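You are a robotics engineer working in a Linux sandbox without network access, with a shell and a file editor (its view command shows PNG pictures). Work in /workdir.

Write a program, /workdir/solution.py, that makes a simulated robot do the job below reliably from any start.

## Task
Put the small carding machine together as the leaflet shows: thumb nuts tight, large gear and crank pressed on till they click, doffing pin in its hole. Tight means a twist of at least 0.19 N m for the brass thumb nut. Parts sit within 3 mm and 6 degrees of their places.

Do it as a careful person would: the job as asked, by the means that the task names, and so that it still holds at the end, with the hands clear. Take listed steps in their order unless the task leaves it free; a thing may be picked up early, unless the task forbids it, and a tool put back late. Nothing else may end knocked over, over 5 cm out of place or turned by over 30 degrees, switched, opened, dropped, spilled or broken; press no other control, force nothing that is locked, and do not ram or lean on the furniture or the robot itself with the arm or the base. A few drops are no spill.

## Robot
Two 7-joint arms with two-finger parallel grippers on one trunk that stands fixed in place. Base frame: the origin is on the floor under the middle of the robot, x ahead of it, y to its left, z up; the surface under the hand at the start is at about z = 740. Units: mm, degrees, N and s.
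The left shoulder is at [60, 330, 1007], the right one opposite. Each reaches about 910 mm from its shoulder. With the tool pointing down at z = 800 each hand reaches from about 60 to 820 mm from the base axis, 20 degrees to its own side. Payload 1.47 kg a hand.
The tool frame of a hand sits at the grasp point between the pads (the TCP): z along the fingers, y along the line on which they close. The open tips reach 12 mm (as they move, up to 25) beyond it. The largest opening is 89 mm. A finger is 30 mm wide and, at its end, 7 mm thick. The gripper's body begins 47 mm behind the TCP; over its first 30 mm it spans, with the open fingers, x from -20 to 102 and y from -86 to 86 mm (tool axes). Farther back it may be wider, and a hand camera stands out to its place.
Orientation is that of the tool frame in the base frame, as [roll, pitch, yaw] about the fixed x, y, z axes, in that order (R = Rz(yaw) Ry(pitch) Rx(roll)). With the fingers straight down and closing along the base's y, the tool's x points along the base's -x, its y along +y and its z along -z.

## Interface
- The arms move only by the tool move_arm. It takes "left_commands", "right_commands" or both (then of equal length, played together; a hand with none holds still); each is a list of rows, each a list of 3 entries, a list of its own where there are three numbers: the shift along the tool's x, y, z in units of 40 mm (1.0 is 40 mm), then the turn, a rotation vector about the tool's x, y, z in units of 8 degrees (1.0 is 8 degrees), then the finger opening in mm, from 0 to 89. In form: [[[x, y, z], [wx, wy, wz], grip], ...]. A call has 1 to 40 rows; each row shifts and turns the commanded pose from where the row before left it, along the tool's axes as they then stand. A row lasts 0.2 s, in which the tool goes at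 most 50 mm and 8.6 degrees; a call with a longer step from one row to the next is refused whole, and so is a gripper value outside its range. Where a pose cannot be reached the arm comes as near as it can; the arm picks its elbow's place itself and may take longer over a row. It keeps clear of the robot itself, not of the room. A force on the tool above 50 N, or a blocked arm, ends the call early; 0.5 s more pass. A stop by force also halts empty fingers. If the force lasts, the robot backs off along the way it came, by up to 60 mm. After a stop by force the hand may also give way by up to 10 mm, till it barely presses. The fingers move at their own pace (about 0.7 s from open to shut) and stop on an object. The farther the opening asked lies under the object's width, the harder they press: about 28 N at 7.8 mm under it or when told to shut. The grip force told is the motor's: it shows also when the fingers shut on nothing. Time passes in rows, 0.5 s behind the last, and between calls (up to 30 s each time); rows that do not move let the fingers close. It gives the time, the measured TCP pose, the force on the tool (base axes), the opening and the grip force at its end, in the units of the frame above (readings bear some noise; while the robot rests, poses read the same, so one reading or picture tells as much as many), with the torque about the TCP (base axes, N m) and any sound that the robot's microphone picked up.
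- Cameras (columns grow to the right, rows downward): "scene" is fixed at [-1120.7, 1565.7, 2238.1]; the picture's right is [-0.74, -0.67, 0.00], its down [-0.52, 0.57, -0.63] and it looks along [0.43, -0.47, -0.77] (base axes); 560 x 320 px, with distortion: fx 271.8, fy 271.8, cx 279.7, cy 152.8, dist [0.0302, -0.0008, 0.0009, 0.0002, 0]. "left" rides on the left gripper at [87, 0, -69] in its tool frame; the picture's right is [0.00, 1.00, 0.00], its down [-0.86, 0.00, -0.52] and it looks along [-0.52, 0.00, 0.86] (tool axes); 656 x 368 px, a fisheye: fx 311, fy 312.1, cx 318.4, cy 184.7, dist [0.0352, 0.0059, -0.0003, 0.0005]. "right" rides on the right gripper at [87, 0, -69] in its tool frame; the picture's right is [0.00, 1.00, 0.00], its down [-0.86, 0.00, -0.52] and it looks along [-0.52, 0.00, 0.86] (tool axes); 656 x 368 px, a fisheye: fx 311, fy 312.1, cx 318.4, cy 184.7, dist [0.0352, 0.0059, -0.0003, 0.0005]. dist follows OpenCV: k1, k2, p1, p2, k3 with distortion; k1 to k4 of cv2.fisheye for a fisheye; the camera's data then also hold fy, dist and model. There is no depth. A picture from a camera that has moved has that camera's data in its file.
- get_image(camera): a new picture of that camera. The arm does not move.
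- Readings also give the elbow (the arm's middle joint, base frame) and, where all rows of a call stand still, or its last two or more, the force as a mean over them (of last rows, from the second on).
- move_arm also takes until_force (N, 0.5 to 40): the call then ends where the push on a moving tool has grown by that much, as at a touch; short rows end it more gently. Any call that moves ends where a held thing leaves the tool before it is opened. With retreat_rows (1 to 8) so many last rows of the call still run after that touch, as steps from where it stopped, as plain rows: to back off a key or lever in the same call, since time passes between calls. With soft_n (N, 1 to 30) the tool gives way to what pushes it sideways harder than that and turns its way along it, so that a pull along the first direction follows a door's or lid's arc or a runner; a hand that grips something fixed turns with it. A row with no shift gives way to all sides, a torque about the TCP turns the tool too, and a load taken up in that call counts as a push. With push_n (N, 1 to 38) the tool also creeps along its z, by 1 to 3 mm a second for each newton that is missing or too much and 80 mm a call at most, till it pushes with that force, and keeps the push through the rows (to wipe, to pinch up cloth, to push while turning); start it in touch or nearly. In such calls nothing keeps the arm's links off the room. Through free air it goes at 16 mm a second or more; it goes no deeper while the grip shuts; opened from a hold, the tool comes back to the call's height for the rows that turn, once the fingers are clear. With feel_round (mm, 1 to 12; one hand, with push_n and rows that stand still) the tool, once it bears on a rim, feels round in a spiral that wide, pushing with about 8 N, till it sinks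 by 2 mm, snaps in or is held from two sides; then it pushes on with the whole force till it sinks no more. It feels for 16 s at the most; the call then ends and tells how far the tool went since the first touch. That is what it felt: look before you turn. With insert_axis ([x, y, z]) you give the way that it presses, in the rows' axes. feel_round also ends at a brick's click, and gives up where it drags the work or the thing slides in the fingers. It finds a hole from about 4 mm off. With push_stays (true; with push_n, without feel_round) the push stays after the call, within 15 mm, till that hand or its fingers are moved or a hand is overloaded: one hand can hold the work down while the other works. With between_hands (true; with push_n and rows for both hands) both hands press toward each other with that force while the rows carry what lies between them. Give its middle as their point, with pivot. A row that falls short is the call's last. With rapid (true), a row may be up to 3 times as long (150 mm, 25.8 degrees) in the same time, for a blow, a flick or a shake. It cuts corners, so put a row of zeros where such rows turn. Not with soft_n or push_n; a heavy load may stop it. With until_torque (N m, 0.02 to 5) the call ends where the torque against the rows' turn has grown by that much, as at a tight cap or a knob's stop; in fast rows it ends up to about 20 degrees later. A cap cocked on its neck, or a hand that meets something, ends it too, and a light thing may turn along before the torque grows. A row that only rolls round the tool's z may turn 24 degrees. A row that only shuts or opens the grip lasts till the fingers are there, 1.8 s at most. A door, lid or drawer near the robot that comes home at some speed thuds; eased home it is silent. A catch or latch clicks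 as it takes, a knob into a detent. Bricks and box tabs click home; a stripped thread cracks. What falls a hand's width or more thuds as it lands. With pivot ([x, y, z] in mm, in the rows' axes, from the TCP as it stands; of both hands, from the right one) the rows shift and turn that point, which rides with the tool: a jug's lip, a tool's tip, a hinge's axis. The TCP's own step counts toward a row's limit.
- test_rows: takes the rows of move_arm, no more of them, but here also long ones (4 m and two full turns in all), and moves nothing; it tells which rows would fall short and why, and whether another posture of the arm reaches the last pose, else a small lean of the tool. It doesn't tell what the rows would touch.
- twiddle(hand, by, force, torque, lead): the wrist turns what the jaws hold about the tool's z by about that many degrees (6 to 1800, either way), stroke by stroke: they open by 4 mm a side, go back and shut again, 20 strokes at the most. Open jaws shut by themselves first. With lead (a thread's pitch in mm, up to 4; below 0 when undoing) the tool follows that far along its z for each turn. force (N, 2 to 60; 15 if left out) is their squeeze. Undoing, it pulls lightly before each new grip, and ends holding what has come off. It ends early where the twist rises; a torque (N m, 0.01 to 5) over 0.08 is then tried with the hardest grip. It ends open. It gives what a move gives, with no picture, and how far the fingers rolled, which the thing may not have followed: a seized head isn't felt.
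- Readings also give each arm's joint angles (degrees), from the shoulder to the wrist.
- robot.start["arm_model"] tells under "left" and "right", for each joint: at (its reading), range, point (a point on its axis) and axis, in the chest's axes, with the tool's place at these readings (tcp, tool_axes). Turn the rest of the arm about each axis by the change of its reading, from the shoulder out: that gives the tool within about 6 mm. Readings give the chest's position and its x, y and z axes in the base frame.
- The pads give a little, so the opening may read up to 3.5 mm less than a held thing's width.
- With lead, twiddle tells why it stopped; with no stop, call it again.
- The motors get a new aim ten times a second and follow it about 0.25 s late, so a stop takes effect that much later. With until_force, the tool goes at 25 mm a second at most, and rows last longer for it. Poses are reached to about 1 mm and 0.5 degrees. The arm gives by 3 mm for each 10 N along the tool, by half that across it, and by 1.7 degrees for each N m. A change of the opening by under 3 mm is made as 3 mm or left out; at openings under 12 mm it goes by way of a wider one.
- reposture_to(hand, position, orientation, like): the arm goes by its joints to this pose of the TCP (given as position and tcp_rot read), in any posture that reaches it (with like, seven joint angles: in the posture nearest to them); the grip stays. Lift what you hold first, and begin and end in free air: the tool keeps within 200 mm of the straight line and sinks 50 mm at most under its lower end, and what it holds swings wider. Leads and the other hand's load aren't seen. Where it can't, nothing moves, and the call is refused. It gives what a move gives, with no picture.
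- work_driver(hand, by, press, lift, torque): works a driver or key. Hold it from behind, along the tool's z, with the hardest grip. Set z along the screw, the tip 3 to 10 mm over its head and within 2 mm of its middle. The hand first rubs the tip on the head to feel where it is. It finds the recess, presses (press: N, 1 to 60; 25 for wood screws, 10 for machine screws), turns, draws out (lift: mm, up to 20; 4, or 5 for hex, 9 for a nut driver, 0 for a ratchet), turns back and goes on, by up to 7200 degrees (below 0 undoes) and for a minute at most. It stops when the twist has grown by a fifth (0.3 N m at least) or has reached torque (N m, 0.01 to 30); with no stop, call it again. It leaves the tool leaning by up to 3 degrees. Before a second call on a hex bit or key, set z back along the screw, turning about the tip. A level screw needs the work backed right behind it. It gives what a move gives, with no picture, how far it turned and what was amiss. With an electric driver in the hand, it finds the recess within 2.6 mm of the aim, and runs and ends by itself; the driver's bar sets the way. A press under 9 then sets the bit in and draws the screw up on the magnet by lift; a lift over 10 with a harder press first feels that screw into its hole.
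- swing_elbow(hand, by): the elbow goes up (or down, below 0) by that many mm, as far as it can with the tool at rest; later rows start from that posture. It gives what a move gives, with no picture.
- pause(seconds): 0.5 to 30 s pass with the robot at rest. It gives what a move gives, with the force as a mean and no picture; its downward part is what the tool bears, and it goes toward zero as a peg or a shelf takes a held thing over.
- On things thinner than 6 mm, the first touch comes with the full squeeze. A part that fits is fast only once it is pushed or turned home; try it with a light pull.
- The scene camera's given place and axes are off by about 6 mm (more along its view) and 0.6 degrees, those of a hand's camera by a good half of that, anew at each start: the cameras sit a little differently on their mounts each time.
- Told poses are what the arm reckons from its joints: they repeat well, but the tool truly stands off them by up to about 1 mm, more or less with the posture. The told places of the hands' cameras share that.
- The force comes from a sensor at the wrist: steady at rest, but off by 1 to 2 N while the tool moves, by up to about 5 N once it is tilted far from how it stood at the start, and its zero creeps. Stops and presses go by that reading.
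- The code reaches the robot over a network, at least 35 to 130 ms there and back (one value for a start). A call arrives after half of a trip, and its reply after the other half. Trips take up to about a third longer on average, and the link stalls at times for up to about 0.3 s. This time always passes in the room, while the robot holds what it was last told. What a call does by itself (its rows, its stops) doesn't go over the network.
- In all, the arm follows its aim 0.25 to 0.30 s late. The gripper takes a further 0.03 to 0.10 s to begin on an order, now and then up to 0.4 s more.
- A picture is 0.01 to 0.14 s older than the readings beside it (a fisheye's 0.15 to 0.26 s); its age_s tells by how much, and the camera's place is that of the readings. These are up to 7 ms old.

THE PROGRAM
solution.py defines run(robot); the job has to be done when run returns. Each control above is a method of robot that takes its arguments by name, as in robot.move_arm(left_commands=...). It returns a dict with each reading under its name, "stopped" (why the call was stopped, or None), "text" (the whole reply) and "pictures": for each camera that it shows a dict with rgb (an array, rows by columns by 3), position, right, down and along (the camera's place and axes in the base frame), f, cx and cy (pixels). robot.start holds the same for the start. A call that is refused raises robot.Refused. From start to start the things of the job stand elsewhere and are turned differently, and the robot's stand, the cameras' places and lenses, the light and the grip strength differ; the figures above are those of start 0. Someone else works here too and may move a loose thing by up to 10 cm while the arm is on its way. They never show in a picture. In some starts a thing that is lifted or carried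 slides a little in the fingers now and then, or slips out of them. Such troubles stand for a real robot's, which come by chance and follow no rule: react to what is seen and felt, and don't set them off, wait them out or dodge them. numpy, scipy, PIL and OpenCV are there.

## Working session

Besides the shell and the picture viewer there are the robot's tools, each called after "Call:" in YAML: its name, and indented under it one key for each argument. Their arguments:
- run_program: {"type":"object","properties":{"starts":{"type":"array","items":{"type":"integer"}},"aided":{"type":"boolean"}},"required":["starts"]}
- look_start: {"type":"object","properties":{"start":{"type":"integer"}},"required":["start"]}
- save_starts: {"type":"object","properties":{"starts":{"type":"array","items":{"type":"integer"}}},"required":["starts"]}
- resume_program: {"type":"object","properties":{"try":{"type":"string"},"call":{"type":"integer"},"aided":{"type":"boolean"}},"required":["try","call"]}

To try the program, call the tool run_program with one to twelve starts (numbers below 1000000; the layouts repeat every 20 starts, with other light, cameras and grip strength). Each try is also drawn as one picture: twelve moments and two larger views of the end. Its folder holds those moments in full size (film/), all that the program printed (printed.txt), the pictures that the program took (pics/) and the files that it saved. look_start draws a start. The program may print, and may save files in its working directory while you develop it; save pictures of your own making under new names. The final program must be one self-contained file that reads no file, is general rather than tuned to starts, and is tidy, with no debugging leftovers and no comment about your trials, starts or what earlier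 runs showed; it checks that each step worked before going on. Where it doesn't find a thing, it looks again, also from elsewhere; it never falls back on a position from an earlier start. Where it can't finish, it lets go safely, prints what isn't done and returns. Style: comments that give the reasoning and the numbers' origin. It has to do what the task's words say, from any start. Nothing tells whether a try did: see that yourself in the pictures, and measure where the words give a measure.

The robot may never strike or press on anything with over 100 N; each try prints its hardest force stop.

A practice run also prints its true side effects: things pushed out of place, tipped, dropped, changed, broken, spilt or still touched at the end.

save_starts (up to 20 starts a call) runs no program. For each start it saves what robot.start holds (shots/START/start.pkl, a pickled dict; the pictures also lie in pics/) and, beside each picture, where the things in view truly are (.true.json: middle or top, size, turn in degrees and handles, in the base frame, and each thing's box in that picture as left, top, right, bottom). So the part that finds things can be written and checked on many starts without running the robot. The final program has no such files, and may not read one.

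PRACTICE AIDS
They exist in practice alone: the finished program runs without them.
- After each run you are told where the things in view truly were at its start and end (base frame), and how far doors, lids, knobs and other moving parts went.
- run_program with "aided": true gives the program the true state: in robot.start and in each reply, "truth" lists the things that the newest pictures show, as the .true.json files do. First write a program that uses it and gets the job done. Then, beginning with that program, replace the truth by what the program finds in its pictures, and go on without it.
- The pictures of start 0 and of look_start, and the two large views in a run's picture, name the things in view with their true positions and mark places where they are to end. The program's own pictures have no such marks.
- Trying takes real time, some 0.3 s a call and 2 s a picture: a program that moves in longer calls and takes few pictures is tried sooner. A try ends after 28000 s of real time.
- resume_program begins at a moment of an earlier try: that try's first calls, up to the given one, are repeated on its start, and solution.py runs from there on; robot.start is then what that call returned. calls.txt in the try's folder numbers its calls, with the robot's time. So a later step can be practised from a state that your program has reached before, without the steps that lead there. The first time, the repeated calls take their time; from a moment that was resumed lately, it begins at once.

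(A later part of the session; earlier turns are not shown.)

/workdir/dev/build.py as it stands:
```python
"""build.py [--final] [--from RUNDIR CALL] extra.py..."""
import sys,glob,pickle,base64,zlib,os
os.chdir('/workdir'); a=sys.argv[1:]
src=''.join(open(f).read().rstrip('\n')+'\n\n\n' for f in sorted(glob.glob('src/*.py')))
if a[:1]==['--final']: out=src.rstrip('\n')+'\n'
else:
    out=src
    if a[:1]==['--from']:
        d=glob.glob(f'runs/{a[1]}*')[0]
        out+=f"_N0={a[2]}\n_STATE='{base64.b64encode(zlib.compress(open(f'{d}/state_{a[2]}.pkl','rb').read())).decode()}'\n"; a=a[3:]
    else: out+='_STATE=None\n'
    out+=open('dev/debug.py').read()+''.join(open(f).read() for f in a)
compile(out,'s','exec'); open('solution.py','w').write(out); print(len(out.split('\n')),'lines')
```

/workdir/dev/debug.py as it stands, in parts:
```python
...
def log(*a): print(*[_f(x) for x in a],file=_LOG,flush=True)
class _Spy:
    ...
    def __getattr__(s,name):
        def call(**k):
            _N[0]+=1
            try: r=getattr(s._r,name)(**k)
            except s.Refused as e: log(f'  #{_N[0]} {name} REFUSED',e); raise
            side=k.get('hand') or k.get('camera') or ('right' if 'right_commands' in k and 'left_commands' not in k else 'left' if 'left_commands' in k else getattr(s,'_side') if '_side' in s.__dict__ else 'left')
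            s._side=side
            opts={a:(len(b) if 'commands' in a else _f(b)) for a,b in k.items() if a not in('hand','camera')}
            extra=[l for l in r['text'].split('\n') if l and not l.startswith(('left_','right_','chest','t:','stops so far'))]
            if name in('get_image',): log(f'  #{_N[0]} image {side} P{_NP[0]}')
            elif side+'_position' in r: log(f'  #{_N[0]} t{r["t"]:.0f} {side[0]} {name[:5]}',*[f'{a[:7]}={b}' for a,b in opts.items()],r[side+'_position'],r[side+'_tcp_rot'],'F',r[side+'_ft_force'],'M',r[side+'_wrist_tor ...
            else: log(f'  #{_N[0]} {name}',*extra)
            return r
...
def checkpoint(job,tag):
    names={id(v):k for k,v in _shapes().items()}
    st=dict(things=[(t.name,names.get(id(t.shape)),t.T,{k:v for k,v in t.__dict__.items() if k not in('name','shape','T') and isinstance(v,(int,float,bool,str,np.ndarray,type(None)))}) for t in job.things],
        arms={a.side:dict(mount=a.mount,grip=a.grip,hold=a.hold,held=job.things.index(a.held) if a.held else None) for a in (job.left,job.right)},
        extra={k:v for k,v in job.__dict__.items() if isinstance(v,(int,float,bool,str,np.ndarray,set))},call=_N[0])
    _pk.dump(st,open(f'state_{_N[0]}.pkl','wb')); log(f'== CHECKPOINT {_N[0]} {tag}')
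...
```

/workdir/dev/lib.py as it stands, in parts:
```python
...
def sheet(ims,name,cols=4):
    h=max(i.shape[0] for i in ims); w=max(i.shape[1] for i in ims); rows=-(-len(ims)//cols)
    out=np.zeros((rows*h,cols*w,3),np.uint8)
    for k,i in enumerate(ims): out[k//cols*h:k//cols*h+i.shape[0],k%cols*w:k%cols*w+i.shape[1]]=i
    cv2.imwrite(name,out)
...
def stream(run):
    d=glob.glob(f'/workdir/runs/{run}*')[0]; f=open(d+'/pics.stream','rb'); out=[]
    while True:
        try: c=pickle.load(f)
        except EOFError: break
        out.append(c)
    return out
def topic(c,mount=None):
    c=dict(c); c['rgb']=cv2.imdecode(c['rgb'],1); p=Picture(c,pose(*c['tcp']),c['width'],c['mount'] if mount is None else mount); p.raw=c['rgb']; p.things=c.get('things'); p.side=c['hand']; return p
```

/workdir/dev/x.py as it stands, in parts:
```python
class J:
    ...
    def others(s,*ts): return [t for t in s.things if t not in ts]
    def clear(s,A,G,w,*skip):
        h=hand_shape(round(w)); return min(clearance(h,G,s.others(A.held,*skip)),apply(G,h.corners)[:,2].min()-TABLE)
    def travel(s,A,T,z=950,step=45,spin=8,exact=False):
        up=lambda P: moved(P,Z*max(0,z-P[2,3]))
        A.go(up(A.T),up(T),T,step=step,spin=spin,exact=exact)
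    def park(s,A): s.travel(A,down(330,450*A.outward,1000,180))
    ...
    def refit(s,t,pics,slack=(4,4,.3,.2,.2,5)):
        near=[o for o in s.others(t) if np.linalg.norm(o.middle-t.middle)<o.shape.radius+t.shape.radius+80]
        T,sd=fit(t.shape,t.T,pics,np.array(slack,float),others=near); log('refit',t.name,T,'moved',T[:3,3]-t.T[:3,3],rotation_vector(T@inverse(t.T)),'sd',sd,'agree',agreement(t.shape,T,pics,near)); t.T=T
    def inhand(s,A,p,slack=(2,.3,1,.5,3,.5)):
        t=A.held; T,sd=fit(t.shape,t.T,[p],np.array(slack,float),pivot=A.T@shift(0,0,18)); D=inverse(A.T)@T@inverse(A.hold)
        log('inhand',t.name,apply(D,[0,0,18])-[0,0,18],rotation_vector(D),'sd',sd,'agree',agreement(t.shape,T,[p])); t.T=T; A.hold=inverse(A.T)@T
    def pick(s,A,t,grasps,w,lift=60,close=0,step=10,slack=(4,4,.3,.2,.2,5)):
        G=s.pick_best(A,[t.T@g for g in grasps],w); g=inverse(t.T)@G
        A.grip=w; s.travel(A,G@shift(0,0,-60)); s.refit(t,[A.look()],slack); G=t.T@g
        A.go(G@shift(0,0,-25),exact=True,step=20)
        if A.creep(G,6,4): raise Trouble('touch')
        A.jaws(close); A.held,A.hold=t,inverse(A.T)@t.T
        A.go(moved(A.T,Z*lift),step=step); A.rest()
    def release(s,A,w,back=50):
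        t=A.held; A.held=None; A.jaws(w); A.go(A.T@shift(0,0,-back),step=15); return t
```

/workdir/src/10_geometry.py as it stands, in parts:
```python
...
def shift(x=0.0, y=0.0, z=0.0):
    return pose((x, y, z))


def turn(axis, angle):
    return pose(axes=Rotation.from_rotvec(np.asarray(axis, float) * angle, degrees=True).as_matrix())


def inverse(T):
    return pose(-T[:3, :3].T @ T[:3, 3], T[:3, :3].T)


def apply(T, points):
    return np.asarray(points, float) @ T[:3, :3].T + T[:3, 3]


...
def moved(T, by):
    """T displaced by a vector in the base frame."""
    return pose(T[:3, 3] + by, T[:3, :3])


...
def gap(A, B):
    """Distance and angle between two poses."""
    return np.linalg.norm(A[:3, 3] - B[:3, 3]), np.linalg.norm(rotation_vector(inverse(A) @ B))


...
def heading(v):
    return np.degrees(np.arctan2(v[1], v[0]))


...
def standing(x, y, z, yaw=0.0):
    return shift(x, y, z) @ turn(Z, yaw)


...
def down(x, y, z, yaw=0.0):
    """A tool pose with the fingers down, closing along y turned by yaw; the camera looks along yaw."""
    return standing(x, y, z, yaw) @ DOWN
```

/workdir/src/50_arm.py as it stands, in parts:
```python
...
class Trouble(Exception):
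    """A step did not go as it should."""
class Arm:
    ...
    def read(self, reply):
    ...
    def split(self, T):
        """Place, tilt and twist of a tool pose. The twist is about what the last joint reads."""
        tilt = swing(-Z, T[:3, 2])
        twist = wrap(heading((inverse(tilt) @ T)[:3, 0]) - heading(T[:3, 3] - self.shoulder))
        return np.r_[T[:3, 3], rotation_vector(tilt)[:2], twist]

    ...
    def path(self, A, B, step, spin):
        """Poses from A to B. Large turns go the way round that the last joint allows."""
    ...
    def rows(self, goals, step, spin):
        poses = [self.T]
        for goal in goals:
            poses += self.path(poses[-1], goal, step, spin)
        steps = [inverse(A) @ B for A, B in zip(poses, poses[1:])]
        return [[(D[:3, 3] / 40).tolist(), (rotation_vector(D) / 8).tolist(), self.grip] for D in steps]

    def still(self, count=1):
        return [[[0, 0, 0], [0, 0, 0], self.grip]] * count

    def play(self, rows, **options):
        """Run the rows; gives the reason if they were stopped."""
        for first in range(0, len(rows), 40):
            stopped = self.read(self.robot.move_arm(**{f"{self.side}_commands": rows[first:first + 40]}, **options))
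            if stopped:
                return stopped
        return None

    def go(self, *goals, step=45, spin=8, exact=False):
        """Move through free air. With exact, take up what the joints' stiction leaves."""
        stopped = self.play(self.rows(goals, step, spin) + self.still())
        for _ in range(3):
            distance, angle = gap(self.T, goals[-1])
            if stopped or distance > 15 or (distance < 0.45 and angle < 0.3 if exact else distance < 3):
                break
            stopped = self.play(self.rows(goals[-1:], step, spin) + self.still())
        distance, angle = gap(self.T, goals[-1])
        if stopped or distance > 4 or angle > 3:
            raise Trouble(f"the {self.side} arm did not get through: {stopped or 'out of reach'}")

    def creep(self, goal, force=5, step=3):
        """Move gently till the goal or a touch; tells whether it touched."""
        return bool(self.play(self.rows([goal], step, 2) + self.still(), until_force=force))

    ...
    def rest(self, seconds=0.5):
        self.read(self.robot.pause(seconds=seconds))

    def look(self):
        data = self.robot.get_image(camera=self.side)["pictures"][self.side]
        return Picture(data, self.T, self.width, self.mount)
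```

```bash
cd /workdir
python3 - <<'E'
s=open('/workdir/src/50_arm.py').read()
a=s.index('    def go(self'); b=s.index('    def creep')
s=s[:a]+'''    def go(self, *goals, step=45, spin=8):
        """Move through free air. Rows add up small errors, so a long way may need a second go."""
        stopped = self.play(self.rows(goals, step, spin) + self.still())
        if not stopped and 2 < gap(self.T, goals[-1])[0] < 15:
            stopped = self.play(self.rows(goals[-1:], step, spin) + self.still())
        distance, angle = gap(self.T, goals[-1])
        if stopped or distance > 4 or angle > 3:
            raise Trouble(f"the {self.side} arm did not get through: {stopped or 'out of reach'}")

'''+s[b:]
open('/workdir/src/50_arm.py','w').write(s)
s=open('/workdir/dev/x.py').read().replace(',exact=False','').replace(',exact=exact','').replace(',exact=True','')
s+='''    def place(s,A,locals_,above,w,feel=3,push=10,slack=(2,.3,1,.5,3,.5),step=45,spin=8,z=950):
        F=s['frame']; t=A.held
        local=min(locals_,key=lambda S: abs(A.split(F.T@S@inverse(A.hold))[5])); S=F.T@local
        log('seat clear',s.clear(A,S@inverse(A.hold),w))
        s.travel(A,moved(S,Z*(above+30))@inverse(A.hold),z=z,step=step,spin=spin); p=A.look(); s.inhand(A,p,slack); s.refit(F,[p],(2,2,.01,.01,.01,1)); S=F.T@local
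        A.go(moved(S,Z*(above+6))@inverse(A.hold),step=8); A.look()
        hit=A.creep(moved(S,-Z*2)@inverse(A.hold),4,2); log('at',apply(inverse(F.T),t.T[:3,3])-local[:3,3])
        if feel and t.T[2,3]>S[2,3]+2:
            A.play(A.still(3),push_n=push,feel_round=feel); log('at',apply(inverse(F.T),t.T[:3,3])-local[:3,3])
        return S
    def check(s,A,t,S):
        s.refit(t,[A.look()],(2,2,2,3,3,3)); log('rel',inverse(S)@t.T)
'''
s=s.replace("near=[o for o in s.others(t) if","near=[o for o in s.others(t) if o.name!='hand' and")
open('/workdir/dev/x.py','w').write(s)
s=open('/workdir/dev/debug.py').read().replace("'t:','stops so far'))]","'t:','stops so far')) and 'joints allow' not in l]")
open('/workdir/dev/debug.py','w').write(s)
E
cat > dev/e4.py <<'E'
def run(robot):
    j=J(robot); L,R=j.left,j.right; F=j['frame']; F.T=standing(450.5,40,740,0)
    for n,(x,y) in zip(('b0','b1','b2','b3'),[(-19,61),(-19,-61),(60,61),(60,-61)]): j[n].T=F.T@standing(x,y,62.2)
    try:
        t=j['pan']; j.pick(L,t,[down(-47.6,0,14+24.6,a) for a in (90,-90)],20)
        S=j.place(L,[shift(-97,0,50.2)],36,12,slack=(2,.3,1,2,2,.5)); j.release(L,12); j.check(L,t,S); j.park(L); checkpoint(j,'pan')
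        t=j['roller']; level=lambda t: inverse(t.T)@standing(*t.T[:3,3],heading(t.T[:3,2]))
        j.pick(R,t,[level(t)@down(0,0,-8+22.5,a) for a in (0,180)],60,slack=(4,4,1,.5,.5,3))
        seat=lambda t,x: standing(x,0,75.9,-90)@inverse(level(t))
        S=j.place(R,[seat(t,-19)],12,52,slack=(2,.3,1,.5,2,.5)); j.release(R,52); j.check(R,t,S); checkpoint(j,'roller')
        t=j['drum']
        j.pick(R,t,[level(t)@shift(92,0,0)@turn(X,a)@down(0,0,-8+24.6,180) for a in (45,-45)],22,lift=50,step=3,slack=(4,4,1,.5,.5,3))
        j.inhand(R,R.look(),(3,1,3,3,8,3)); R.rest(3); j.inhand(R,R.look(),(3,1,3,3,8,3)); checkpoint(j,'drum lifted')
        S=j.place(R,[seat(t,60)],60,22,slack=(3,1,3,3,8,3),step=20,spin=5,z=1000); j.release(R,22); j.check(R,t,S); checkpoint(j,'drum')
    except Trouble as e: log('TROUBLE',e); L.look(); R.look()
E
python3 dev/build.py --from 008 101 dev/x.py dev/e4.py
```

```text
641 lines
```

Call:
resume_program:
  try: "008_start14"
  call: 101

```text
start 14: the program ran to its end; ended at 259 s after 35 calls; force stops 0; side effects: none; picture: runs/009_start14/film.png
truly, at the start (base frame, mm): carder frame middle [495.0, -57.0, 792.0], turned -19.0 degrees; bronze bearing block middle [342.0, 422.0, 757.0], turned 12.0 degrees; bronze bearing block middle [424.0, 263.0, 757.0], turned -9.0 degrees; bronze bearing block middle [397.0, 320.0, 757.0], turned -90.0 degrees; bronze bearing block middle [362.0, 261.0, 757.0], turned -139.0 degrees; white feed pan middle [591.0, 244.0, 767.0], turned -90.0 degrees; small toothed roller middle [558.0, -286.0, 767.0], turned -81.0 degrees; large toothed drum middle [570.0, -411.0, 800.0], turned -81.0 degrees; dark cap rail middle [512.0, 419.0, 759.0], turned 0.0 degrees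; black brush post middle [472.0, 280.0, 795.0], turned -90.0 degrees; dark cap rail middle [512.0, 375.0, 759.0], turned 0.0 degrees; black brush post middle [472.0, 244.0, 795.0], turned -90.0 degrees; small orange gear middle [425.0, -420.0, 755.0], turned -37.0 degrees; small packing brush middle [569.0, 329.0, 760.0], turned -90.0 degrees; red doffing pin middle [474.0, 206.0, 805.0], turned -90.0 degrees; brass thumb nut middle [301.0, 270.0, 751.0], turned -64.0 degrees
truly, at the end (base frame, mm): carder frame middle [451.0, 40.0, 792.0], turned 0.0 degrees; bronze bearing block middle [511.0, -21.0, 813.0], turned 0.0 degrees; bronze bearing block middle [432.0, 101.0, 813.0], turned -180.0 degrees; bronze bearing block middle [432.0, -21.0, 813.0], turned 0.0 degrees; bronze bearing block middle [511.0, 101.0, 813.0], turned 179.0 degrees; white feed pan middle [354.0, 40.0, 811.0], turned 0.0 degrees; small toothed roller middle [432.0, 33.0, 818.0], turned 0.0 degrees; large toothed drum middle [570.0, -411.0, 800.0], turned -81.0 degrees; dark cap rail middle [512.0, 419.0, 759.0], turned 0.0 degrees; black brush post middle [472.0, 280.0, 795.0], turned -90.0 degrees; dark cap rail middle [512.0, 375.0, 759.0], turned 0.0 degrees; black brush post middle [472.0, 244.0, 795.0], turned -90.0 degrees; small orange gear middle [425.0, -420.0, 755.0], turned -37.0 degrees; small packing brush middle [569.0, 329.0, 760.0], turned -90.0 degrees; red doffing pin middle [474.0, 206.0, 805.0], turned -90.0 degrees; brass thumb nut middle [301.0, 270.0, 751.0], turned -64.0 degrees
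```

```bash
cd /workdir && cut -c1-290 runs/009_start14/log.txt
```

```text
grasp <[590.1, 291.9, 784.6] hx0.0 z[-0.0, -0.0, -1.0]> clear 8.6 twist 4.11
  #102 t184 l move_ left_co=15 [589.8, 291.9, 844.2] [-179.9, 0.0, 0.1] F [-0.4, 0.3, 0.1] M [-0.05, -0.07, 0.0] w 20.3 0.0 q [35, 24, -33, 112, 17, 49, -7]
  #103 image left P0
refit pan <[589.9, 243.6, 746.1] hx-89.9 z[-0.002, 0.003, 1.0]> moved [-0.23, -0.69, 0.15] [-0.18, -0.11, 0.07] sd [0.11, 0.07, 0.21, 0.13, 0.15, 0.09] agree 0.72
  #104 t185 l move_ left_co=3 [589.2, 291.7, 809.7] [179.9, -0.3, 0.0] F [-0.4, 0.1, 0.6] M [-0.02, -0.07, 0.0] w 20.3 0.1 q [33, 27, -31, 113, 20, 44, -9]
  #105 t187 l move_ left_co=8 until_f=6 [590.5, 291.4, 784.5] [179.9, -0.3, 0.1] F [-0.3, -0.2, 0.6] M [0.02, -0.04, 0.0] w 20.3 0.1 q [32, 30, -29, 114, 22, 42, -11]
  #106 t189 l move_ left_co=2 [590.5, 291.4, 784.6] [179.5, 0.0, 0.1] F [-0.1, 0.0, 0.2] M [0.04, -0.02, 0.0] w 2.7 25.3 q [31, 30, -29, 113, 22, 42, -11]
  #107 t191 l move_ left_co=8 [590.2, 290.7, 845.0] [179.7, 0.2, 0.1] F [-0.5, -0.1, -1.1] M [0.06, -0.07, -0.01] w 2.7 25.9 q [34, 24, -32, 111, 16, 50, -7]
  #108 t192 l pause seconds=0.5 [590.3, 290.6, 844.8] [179.7, 0.2, 0.1] F [-0.4, 0.1, -1.0] M [0.03, -0.07, 0.0] w 2.7 26.0 q [34, 24, -32, 111, 16, 50, -7]
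seat clear 3.49
  #109 t199 l move_ left_co=29 [305.5, 41.4, 894.4] [179.4, 0.1, 89.9] F [-0.4, 0.2, -0.9] M [-0.03, -0.03, 0.0] w 2.7 25.5 q [54, -12, -4, 143, -2, 49, 141]
  #110 image left P1
inhand pan [0.66, 0.22, -0.13] [-0.32, -0.12, -0.13] sd [0.17, 0.1, 0.39, 0.17, 0.17, 0.1] agree 0.72
refit frame <[450.9, 40.9, 740.0] hx0.3 z[0.0, 0.0, 1.0]> moved [0.37, 0.88, -0.0] [-0.0, 0.0, 0.33] sd [0.08, 0.06, 0.01, 0.01, 0.01, 0.03] agree 0.77
  #111 t200 l move_ left_co=4 [306.1, 39.9, 869.9] [179.9, -0.1, 90.3] F [-0.7, 0.0, -0.8] M [-0.01, -0.08, 0.0] w 2.7 25.5 q [54, -9, -4, 144, -1, 45, 141]
  #112 image left P2
  #113 t206 l move_ left_co=23 until_f=4 [306.1, 40.0, 828.6] [179.9, -0.1, 90.4] F [-0.7, 0.4, 1.1] M [0.13, -0.03, 0.01] w 2.7 25.0 q [54, -3, -4, 146, -1, 37, 141] stopped in row 23 (left hand): the force on the tool changed by as much as was asked; the commanded pose now lies on the ro
at [0.09, 0.1, 0.02]
  #114 t207 l move_ left_co=2 [306.1, 40.0, 828.6] [179.9, -0.1, 90.4] F [-0.4, 0.1, 0.0] M [-0.01, -0.07, 0.01] w 12.1 0.1 q [54, -3, -4, 146, -1, 37, 141]
  #115 t209 l move_ left_co=5 [306.5, 39.8, 878.5] [179.9, -0.1, 90.4] F [-0.5, 0.0, 0.5] M [0.0, -0.08, 0.0] w 12.1 0.0 q [53, -10, -3, 143, -1, 46, 141]
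  #116 image left P3
refit pan <[353.2, 40.8, 790.1] hx0.4 z[0.003, 0.001, 1.0]> moved [-0.8, 0.37, -0.07] [-0.15, 0.28, -0.05] sd [0.12, 0.4, 0.56, 0.26, 0.28, 0.1] agree 0.8
rel <[-0.7, 0.5, -0.1] hx0.1 z[0.003, 0.001, 1.0]>
  #117 t216 l move_ left_co=34 [329.1, 449.9, 1000.9] [-180.0, -0.3, 0.0] F [-0.5, -0.1, 0.0] M [0.0, -0.09, 0.0] w 12.1 0.1 q [46, -63, -46, 140, -40, 92, 18]
== CHECKPOINT 117 pan
grasp <[567.4, -285.7, 782.4] hx8.8 z[-0.0, -0.0, -1.0]> clear -2.81 twist 3.81
  #118 t220 r move_ right_c=12 [567.2, -285.6, 841.9] [179.7, 0.1, 8.9] F [-0.1, -0.2, 0.2] M [0.04, 0.0, -0.01] w 60.1 0.2 q [11, 17, -6, 118, 2, 46, -5]
  #119 image right P4
refit roller <[567.9, -286.3, 767.2] hx-171.2 z[-0.988, -0.153, 0.004]> moved [0.48, -0.58, -0.66] [-0.03, 0.2, -0.0] sd [0.25, 0.1, 0.42, 0.5, 0.27, 0.09] agree 0.57
  #120 t221 r move_ right_c=3 [567.6, -286.0, 807.3] [-180.0, 0.3, 8.9] F [-0.4, 0.2, 0.7] M [-0.02, -0.05, -0.01] w 60.1 0.1 q [11, 21, -6, 119, 3, 41, -6]
  #121 t223 r move_ right_c=8 until_f=6 [568.5, -286.2, 780.8] [-179.6, 0.0, 8.9] F [0.2, 0.1, 0.4] M [0.0, 0.04, 0.0] w 60.1 0.0 q [10, 24, -5, 119, 4, 37, -7]
  #122 t224 r move_ right_c=2 [568.4, -286.2, 781.0] [-179.6, 0.0, 8.4] F [-0.2, 0.0, 0.3] M [0.01, 0.03, 0.0] w 42.9 28.2 q [10, 24, -5, 119, 4, 37, -7]
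  #123 t227 r move_ right_c=8 [569.0, -285.8, 841.3] [-179.6, 0.0, 8.4] F [0.1, -0.2, -1.5] M [0.03, 0.01, -0.02] w 42.9 27.8 q [10, 17, -6, 117, 3, 46, -6]
  #124 t228 r pause seconds=0.5 [568.8, -285.7, 841.0] [-179.6, 0.0, 8.4] F [-0.2, -0.1, -1.4] M [0.02, -0.04, -0.01] w 42.9 28.5 q [10, 17, -6, 117, 3, 46, -6]
seat clear 10.0
  #125 t232 r move_ right_c=17 [430.7, 41.3, 870.5] [-179.5, 0.2, 90.2] F [-0.1, 0.3, -1.2] M [-0.03, -0.01, -0.01] w 42.9 28.3 q [30, 17, 16, 112, -6, 52, -41]
  #126 image right P5
inhand roller [-0.67, 0.21, -0.95] [0.04, -0.68, 0.34] sd [0.19, 0.08, 0.35, 0.5, 0.39, 0.11] agree 0.49
refit frame <[450.9, 40.1, 740.0] hx0.2 z[0.0, 0.0, 1.0]> moved [0.08, -0.8, -0.0] [-0.0, -0.0, -0.13] sd [0.13, 0.1, 0.01, 0.01, 0.01, 0.05] agree 0.39
  #127 t233 r move_ right_c=4 [431.6, 41.5, 847.3] [-179.6, -1.0, 90.2] F [-0.2, 0.4, -1.1] M [-0.04, -0.02, -0.01] w 42.9 27.9 q [32, 19, 13, 114, -5, 47, -42]
  #128 image right P6
  #129 t236 r move_ right_c=12 until_f=4 [432.5, 40.7, 832.4] [-179.6, -0.5, 90.1] F [1.1, 1.0, -1.7] M [-0.02, -0.04, 0.0] w 42.9 27.9 q [32, 21, 13, 114, -6, 46, -42] stopped in row 10 (right hand): the force on the tool changed by as much as was asked; the commanded pose now lies on the
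at [0.77, -0.36, 3.68]
  #130 t248 r move_ right_c=3 push_n=10 feel_ro=3 [432.7, 42.7, 830.1] [-179.8, 0.3, 90.3] F [0.2, -0.7, 0.7] M [0.09, -0.02, -0.03] w 42.9 27.3 q [32, 22, 13, 113, -7, 46, -40] the right tool went since the first touch: [0.1, 2.1, -1.7] stopped in row 3 (right hand): it sank and bears aga
at [1.03, 1.46, 1.4]
  #131 t250 r move_ right_c=2 [432.8, 42.7, 830.0] [-179.8, 0.3, 90.4] F [-0.1, -0.1, 0.5] M [0.02, -0.01, -0.01] w 51.9 0.1 q [32, 22, 13, 113, -7, 46, -41]
  #132 t251 r move_ right_c=5 [432.7, 43.3, 879.4] [-179.8, 0.3, 90.4] F [-0.2, 0.4, 0.7] M [-0.04, -0.03, 0.0] w 51.9 0.1 q [32, 17, 14, 111, -5, 53, -42]
  #133 image right P7
refit roller <[433.0, 42.5, 819.9] hx-53.7 z[0.005, -1.0, 0.004]> moved [0.06, 1.04, 2.65] [0.96, 0.0, -0.07] sd [0.09, 0.34, 0.49, 0.33, 3.0, 0.11] agree 0.49
rel <[-4.1, 1.1, -2.5] hx0.2 z[-0.0, 0.001, 1.0]>
== CHECKPOINT 133 roller
grasp <[497.1, -435.4, 811.1] hx-171.2 z[-0.108, 0.699, -0.707]> clear 7.04 twist -157.65
  #134 t259 r move_ right_c=40 [499.9, -436.4, 949.8] [139.8, 12.1, -157.0] F [-0.1, 0.5, 0.5] M [-0.11, 0.02, -0.05] w 21.8 0.0 q [-11, 18, -22, 102, 36, 93, 110] the right wrist leant on something, up to 47 N stopped in row 35 (right hand): the arm was blocked; the commanded pose is now 
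TROUBLE the right arm did not get through: stopped in row 35 (right hand): the arm was blocked; the commanded pose is now the measured one
  #135 image left P8
  #136 image right P9
```

```bash
cd /workdir && cat > tmp/v.py <<'E'
import sys; sys.path.insert(0,'dev')
from lib import *
S=stream('009'); P=[topic(c) for c in S]
import glob
f=sorted(glob.glob('runs/009_start14/film/*')); print(f)
sc=cv2.imread(f[-1]); print(sc.shape)
sheet([P[i].raw[:,:,::-1] for i in (5,7,8,9)],'tmp/a.png',2)
E
python3 tmp/v.py
```

```text
['runs/009_start14/film/00_0s.png', 'runs/009_start14/film/01_11s.png', 'runs/009_start14/film/02_29s.png', 'runs/009_start14/film/03_42s.png', 'runs/009_start14/film/04_68s.png', 'runs/009_start14/film/05_96s.png', 'runs/009_start14/film/06_120s.png', 'runs/009_start14/film/07_134s.png', 'runs/009_start14/film/08_163s.png', 'runs/009_start14/film/09_184s.png', 'runs/009_start14/film/10_228s.png', 'runs/009_start14/film/11_259s.png']
(400, 640, 3)
```

View /workdir/tmp/a.png

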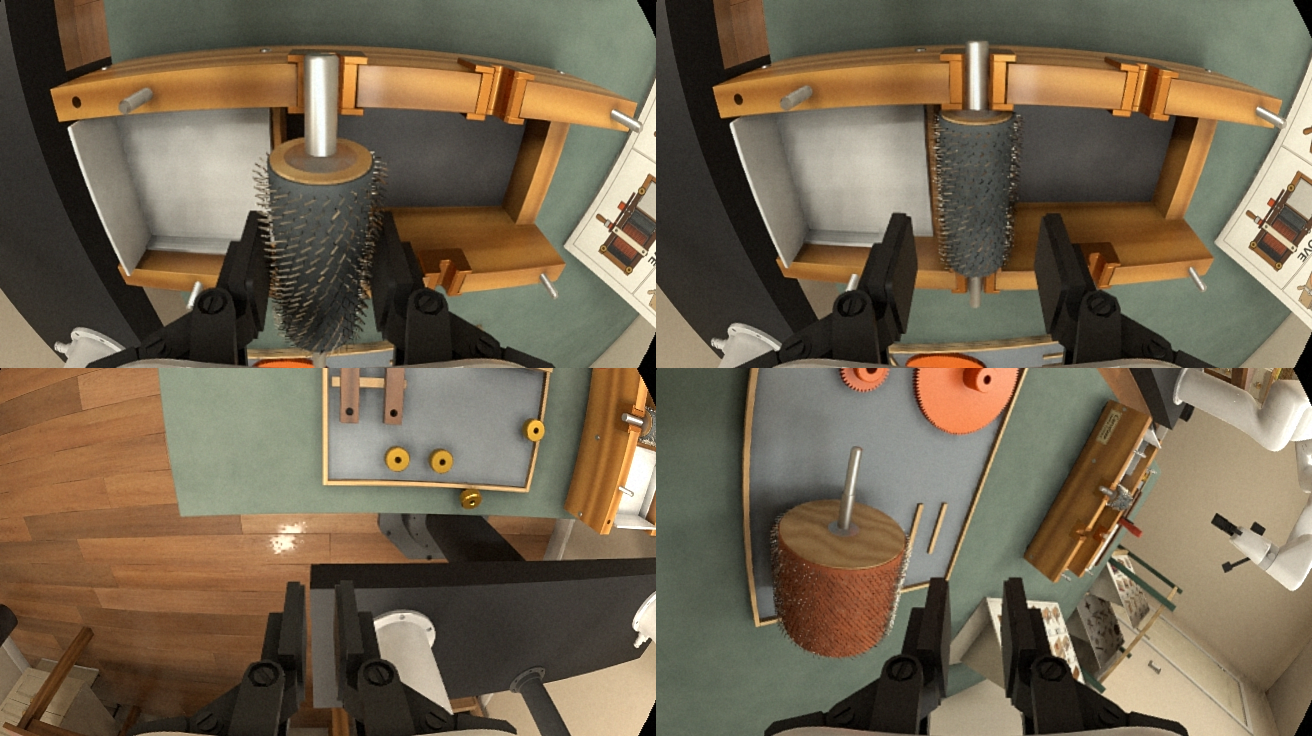

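View /workdir/runs/009_start14/film.png

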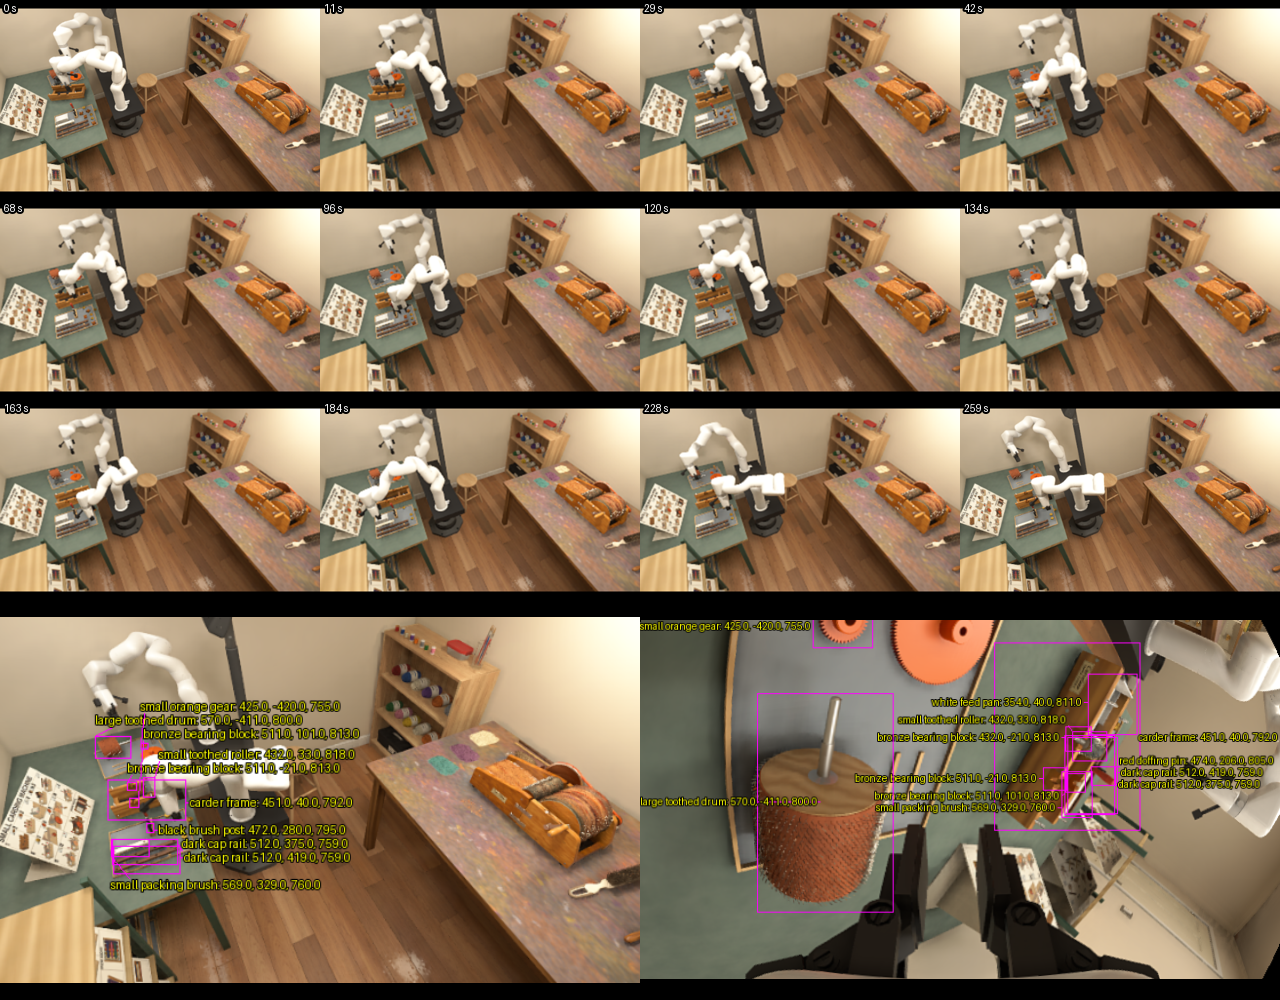

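```bash
cd /workdir
cat > dev/e5.py <<'E'
def run(robot):
    j=J(robot); L,R=j.left,j.right; F=j['frame']
    try:
        level=lambda t: inverse(t.T)@standing(*t.T[:3,3],heading(t.T[:3,2]))
        seat=lambda t,x: standing(x,0,78,-90)@inverse(level(t))
        t=j['drum']; R.grip=22; j.travel(R,down(500,-400,950,100))
        j.pick(R,t,[level(t)@shift(92,0,0)@turn(X,a)@down(0,0,-8+24.6,180) for a in (-50,)],22,lift=50,step=3,slack=(4,4,1,.5,.5,3))
        j.inhand(R,R.look(),(3,1,3,3,8,3)); R.rest(3); j.inhand(R,R.look(),(3,1,3,3,8,3)); checkpoint(j,'drum lifted')
        S=j.place(R,[seat(t,60)],60,22,slack=(3,1,3,3,8,3),step=20,spin=5,z=960); j.release(R,22); j.check(R,t,S); checkpoint(j,'drum')
        j.travel(R,down(380,-330,1000,180))
        for n,y in (('r0',-61),('r1',61)):
            t=j[n]; j.pick(L,t,[down(0,0,1+24.9,a) for a in (0,180)],32)
            S=j.place(L,[standing(20.5,y,84.3,a) for a in (0,180)],21,26); j.release(L,26); j.check(L,t,S); checkpoint(j,n)
    except Trouble as e: log('TROUBLE',e); L.look(); R.look()
E
python3 dev/build.py --from 009 133 dev/x.py dev/e5.py
```

```text
640 lines
```

Call:
resume_program:
  try: "009_start14"
  call: 133

```text
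start 14: the program ran to its end; ended at 261 s after 4 calls; force stops 0; side effects: none; picture: runs/010_start14/film.png
truly, at the start (base frame, mm): carder frame middle [495.0, -57.0, 792.0], turned -19.0 degrees; bronze bearing block middle [342.0, 422.0, 757.0], turned 12.0 degrees; bronze bearing block middle [424.0, 263.0, 757.0], turned -9.0 degrees; bronze bearing block middle [397.0, 320.0, 757.0], turned -90.0 degrees; bronze bearing block middle [362.0, 261.0, 757.0], turned -139.0 degrees; white feed pan middle [591.0, 244.0, 767.0], turned -90.0 degrees; small toothed roller middle [558.0, -286.0, 767.0], turned -81.0 degrees; large toothed drum middle [570.0, -411.0, 800.0], turned -81.0 degrees; dark cap rail middle [512.0, 419.0, 759.0], turned 0.0 degrees; black brush post middle [472.0, 280.0, 795.0], turned -90.0 degrees; dark cap rail middle [512.0, 375.0, 759.0], turned 0.0 degrees; black brush post middle [472.0, 244.0, 795.0], turned -90.0 degrees; small orange gear middle [425.0, -420.0, 755.0], turned -37.0 degrees; small packing brush middle [569.0, 329.0, 760.0], turned -90.0 degrees; red doffing pin middle [474.0, 206.0, 805.0], turned -90.0 degrees; brass thumb nut middle [301.0, 270.0, 751.0], turned -64.0 degrees
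truly, at the end (base frame, mm): carder frame middle [451.0, 40.0, 792.0], turned 0.0 degrees; bronze bearing block middle [511.0, -21.0, 813.0], turned 0.0 degrees; bronze bearing block middle [432.0, 101.0, 813.0], turned -180.0 degrees; bronze bearing block middle [432.0, -21.0, 813.0], turned 0.0 degrees; bronze bearing block middle [511.0, 101.0, 813.0], turned 179.0 degrees; white feed pan middle [354.0, 40.0, 811.0], turned 0.0 degrees; small toothed roller middle [432.0, 33.0, 818.0], turned 0.0 degrees; large toothed drum middle [570.0, -411.0, 800.0], turned -81.0 degrees; dark cap rail middle [512.0, 419.0, 759.0], turned 0.0 degrees; black brush post middle [472.0, 280.0, 795.0], turned -90.0 degrees; dark cap rail middle [512.0, 375.0, 759.0], turned 0.0 degrees; black brush post middle [472.0, 244.0, 795.0], turned -90.0 degrees; small orange gear middle [425.0, -420.0, 755.0], turned -37.0 degrees; small packing brush middle [569.0, 329.0, 760.0], turned -90.0 degrees; red doffing pin middle [474.0, 206.0, 805.0], turned -90.0 degrees; brass thumb nut middle [301.0, 270.0, 751.0], turned -64.0 degrees
```

```bash
cd /workdir && ls runs | tail -1 && cut -c1-250 runs/010_start14/log.txt
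```

```text
010_start14
  #134 t257 r move_ right_c=26 [499.7, -400.2, 949.3] [-179.9, 0.3, -80.2] F [-0.3, 0.3, 0.6] M [-0.04, -0.03, 0.0] w 21.8 0.0 q [0, -4, -9, 124, 0, 60, 71]
grasp <[497.2, -436.3, 810.1] hx-171.2 z[-0.117, 0.757, -0.643]> clear 6.96 twist -157.53
  #135 t260 r move_ right_c=19 [502.8, -456.7, 951.0] [147.2, 14.8, -149.5] F [-0.2, 0.2, 0.1] M [-0.04, 0.01, -0.06] w 21.8 0.1 q [-13, 16, -19, 102, 31, 89, 104] the right wrist leant on something, up to 19 N stopped in row 13 (right hand): the arm
TROUBLE the right arm did not get through: stopped in row 13 (right hand): the arm was blocked; the commanded pose is now the measured one
  #136 image left P0
  #137 image right P1
```

```bash
cd /workdir && sed -i 's/for a in (-50,)/for a in (50,)/' dev/e5.py && python3 dev/build.py --from 009 133 dev/x.py dev/e5.py
```

```text
640 lines
```

Call:
resume_program:
  try: "009_start14"
  call: 133

```text
start 14: the program ran to its end; ended at 368 s after 52 calls; force stops 1, the hardest at 68 N; side effects: mini drum is still touched; mini rail0 is still touched; picture: runs/011_start14/film.png
truly, at the start (base frame, mm): carder frame middle [495.0, -57.0, 792.0], turned -19.0 degrees; bronze bearing block middle [342.0, 422.0, 757.0], turned 12.0 degrees; bronze bearing block middle [424.0, 263.0, 757.0], turned -9.0 degrees; bronze bearing block middle [397.0, 320.0, 757.0], turned -90.0 degrees; bronze bearing block middle [362.0, 261.0, 757.0], turned -139.0 degrees; white feed pan middle [591.0, 244.0, 767.0], turned -90.0 degrees; small toothed roller middle [558.0, -286.0, 767.0], turned -81.0 degrees; large toothed drum middle [570.0, -411.0, 800.0], turned -81.0 degrees; dark cap rail middle [512.0, 419.0, 759.0], turned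 0.0 degrees; black brush post middle [472.0, 280.0, 795.0], turned -90.0 degrees; dark cap rail middle [512.0, 375.0, 759.0], turned 0.0 degrees; black brush post middle [472.0, 244.0, 795.0], turned -90.0 degrees; small orange gear middle [425.0, -420.0, 755.0], turned -37.0 degrees; small packing brush middle [569.0, 329.0, 760.0], turned -90.0 degrees; red doffing pin middle [474.0, 206.0, 805.0], turned -90.0 degrees; brass thumb nut middle [301.0, 270.0, 751.0], turned -64.0 degrees
truly, at the end (base frame, mm): carder frame middle [453.0, 43.0, 792.0], turned 1.0 degrees; bronze bearing block middle [514.0, -16.0, 813.0], turned 1.0 degrees; bronze bearing block middle [432.0, 104.0, 813.0], turned -179.0 degrees; bronze bearing block middle [435.0, -19.0, 813.0], turned 1.0 degrees; bronze bearing block middle [512.0, 106.0, 813.0], turned -179.0 degrees; white feed pan middle [355.0, 41.0, 811.0], turned 1.0 degrees; small toothed roller middle [433.0, 36.0, 818.0], turned 1.0 degrees; large toothed drum middle [514.0, 29.0, 818.0], turned 1.0 degrees; dark cap rail middle [474.0, 101.0, 871.0], turned 0.0 degrees; black brush post middle [472.0, 280.0, 795.0], turned -90.0 degrees; dark cap rail middle [464.0, -18.0, 851.0], turned 2.0 degrees; black brush post middle [472.0, 244.0, 795.0], turned -90.0 degrees; small orange gear middle [425.0, -420.0, 755.0], turned -37.0 degrees; small packing brush middle [569.0, 329.0, 760.0], turned -90.0 degrees; red doffing pin middle [474.0, 206.0, 805.0], turned -90.0 degrees; brass thumb nut middle [301.0, 270.0, 751.0], turned -64.0 degrees
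```

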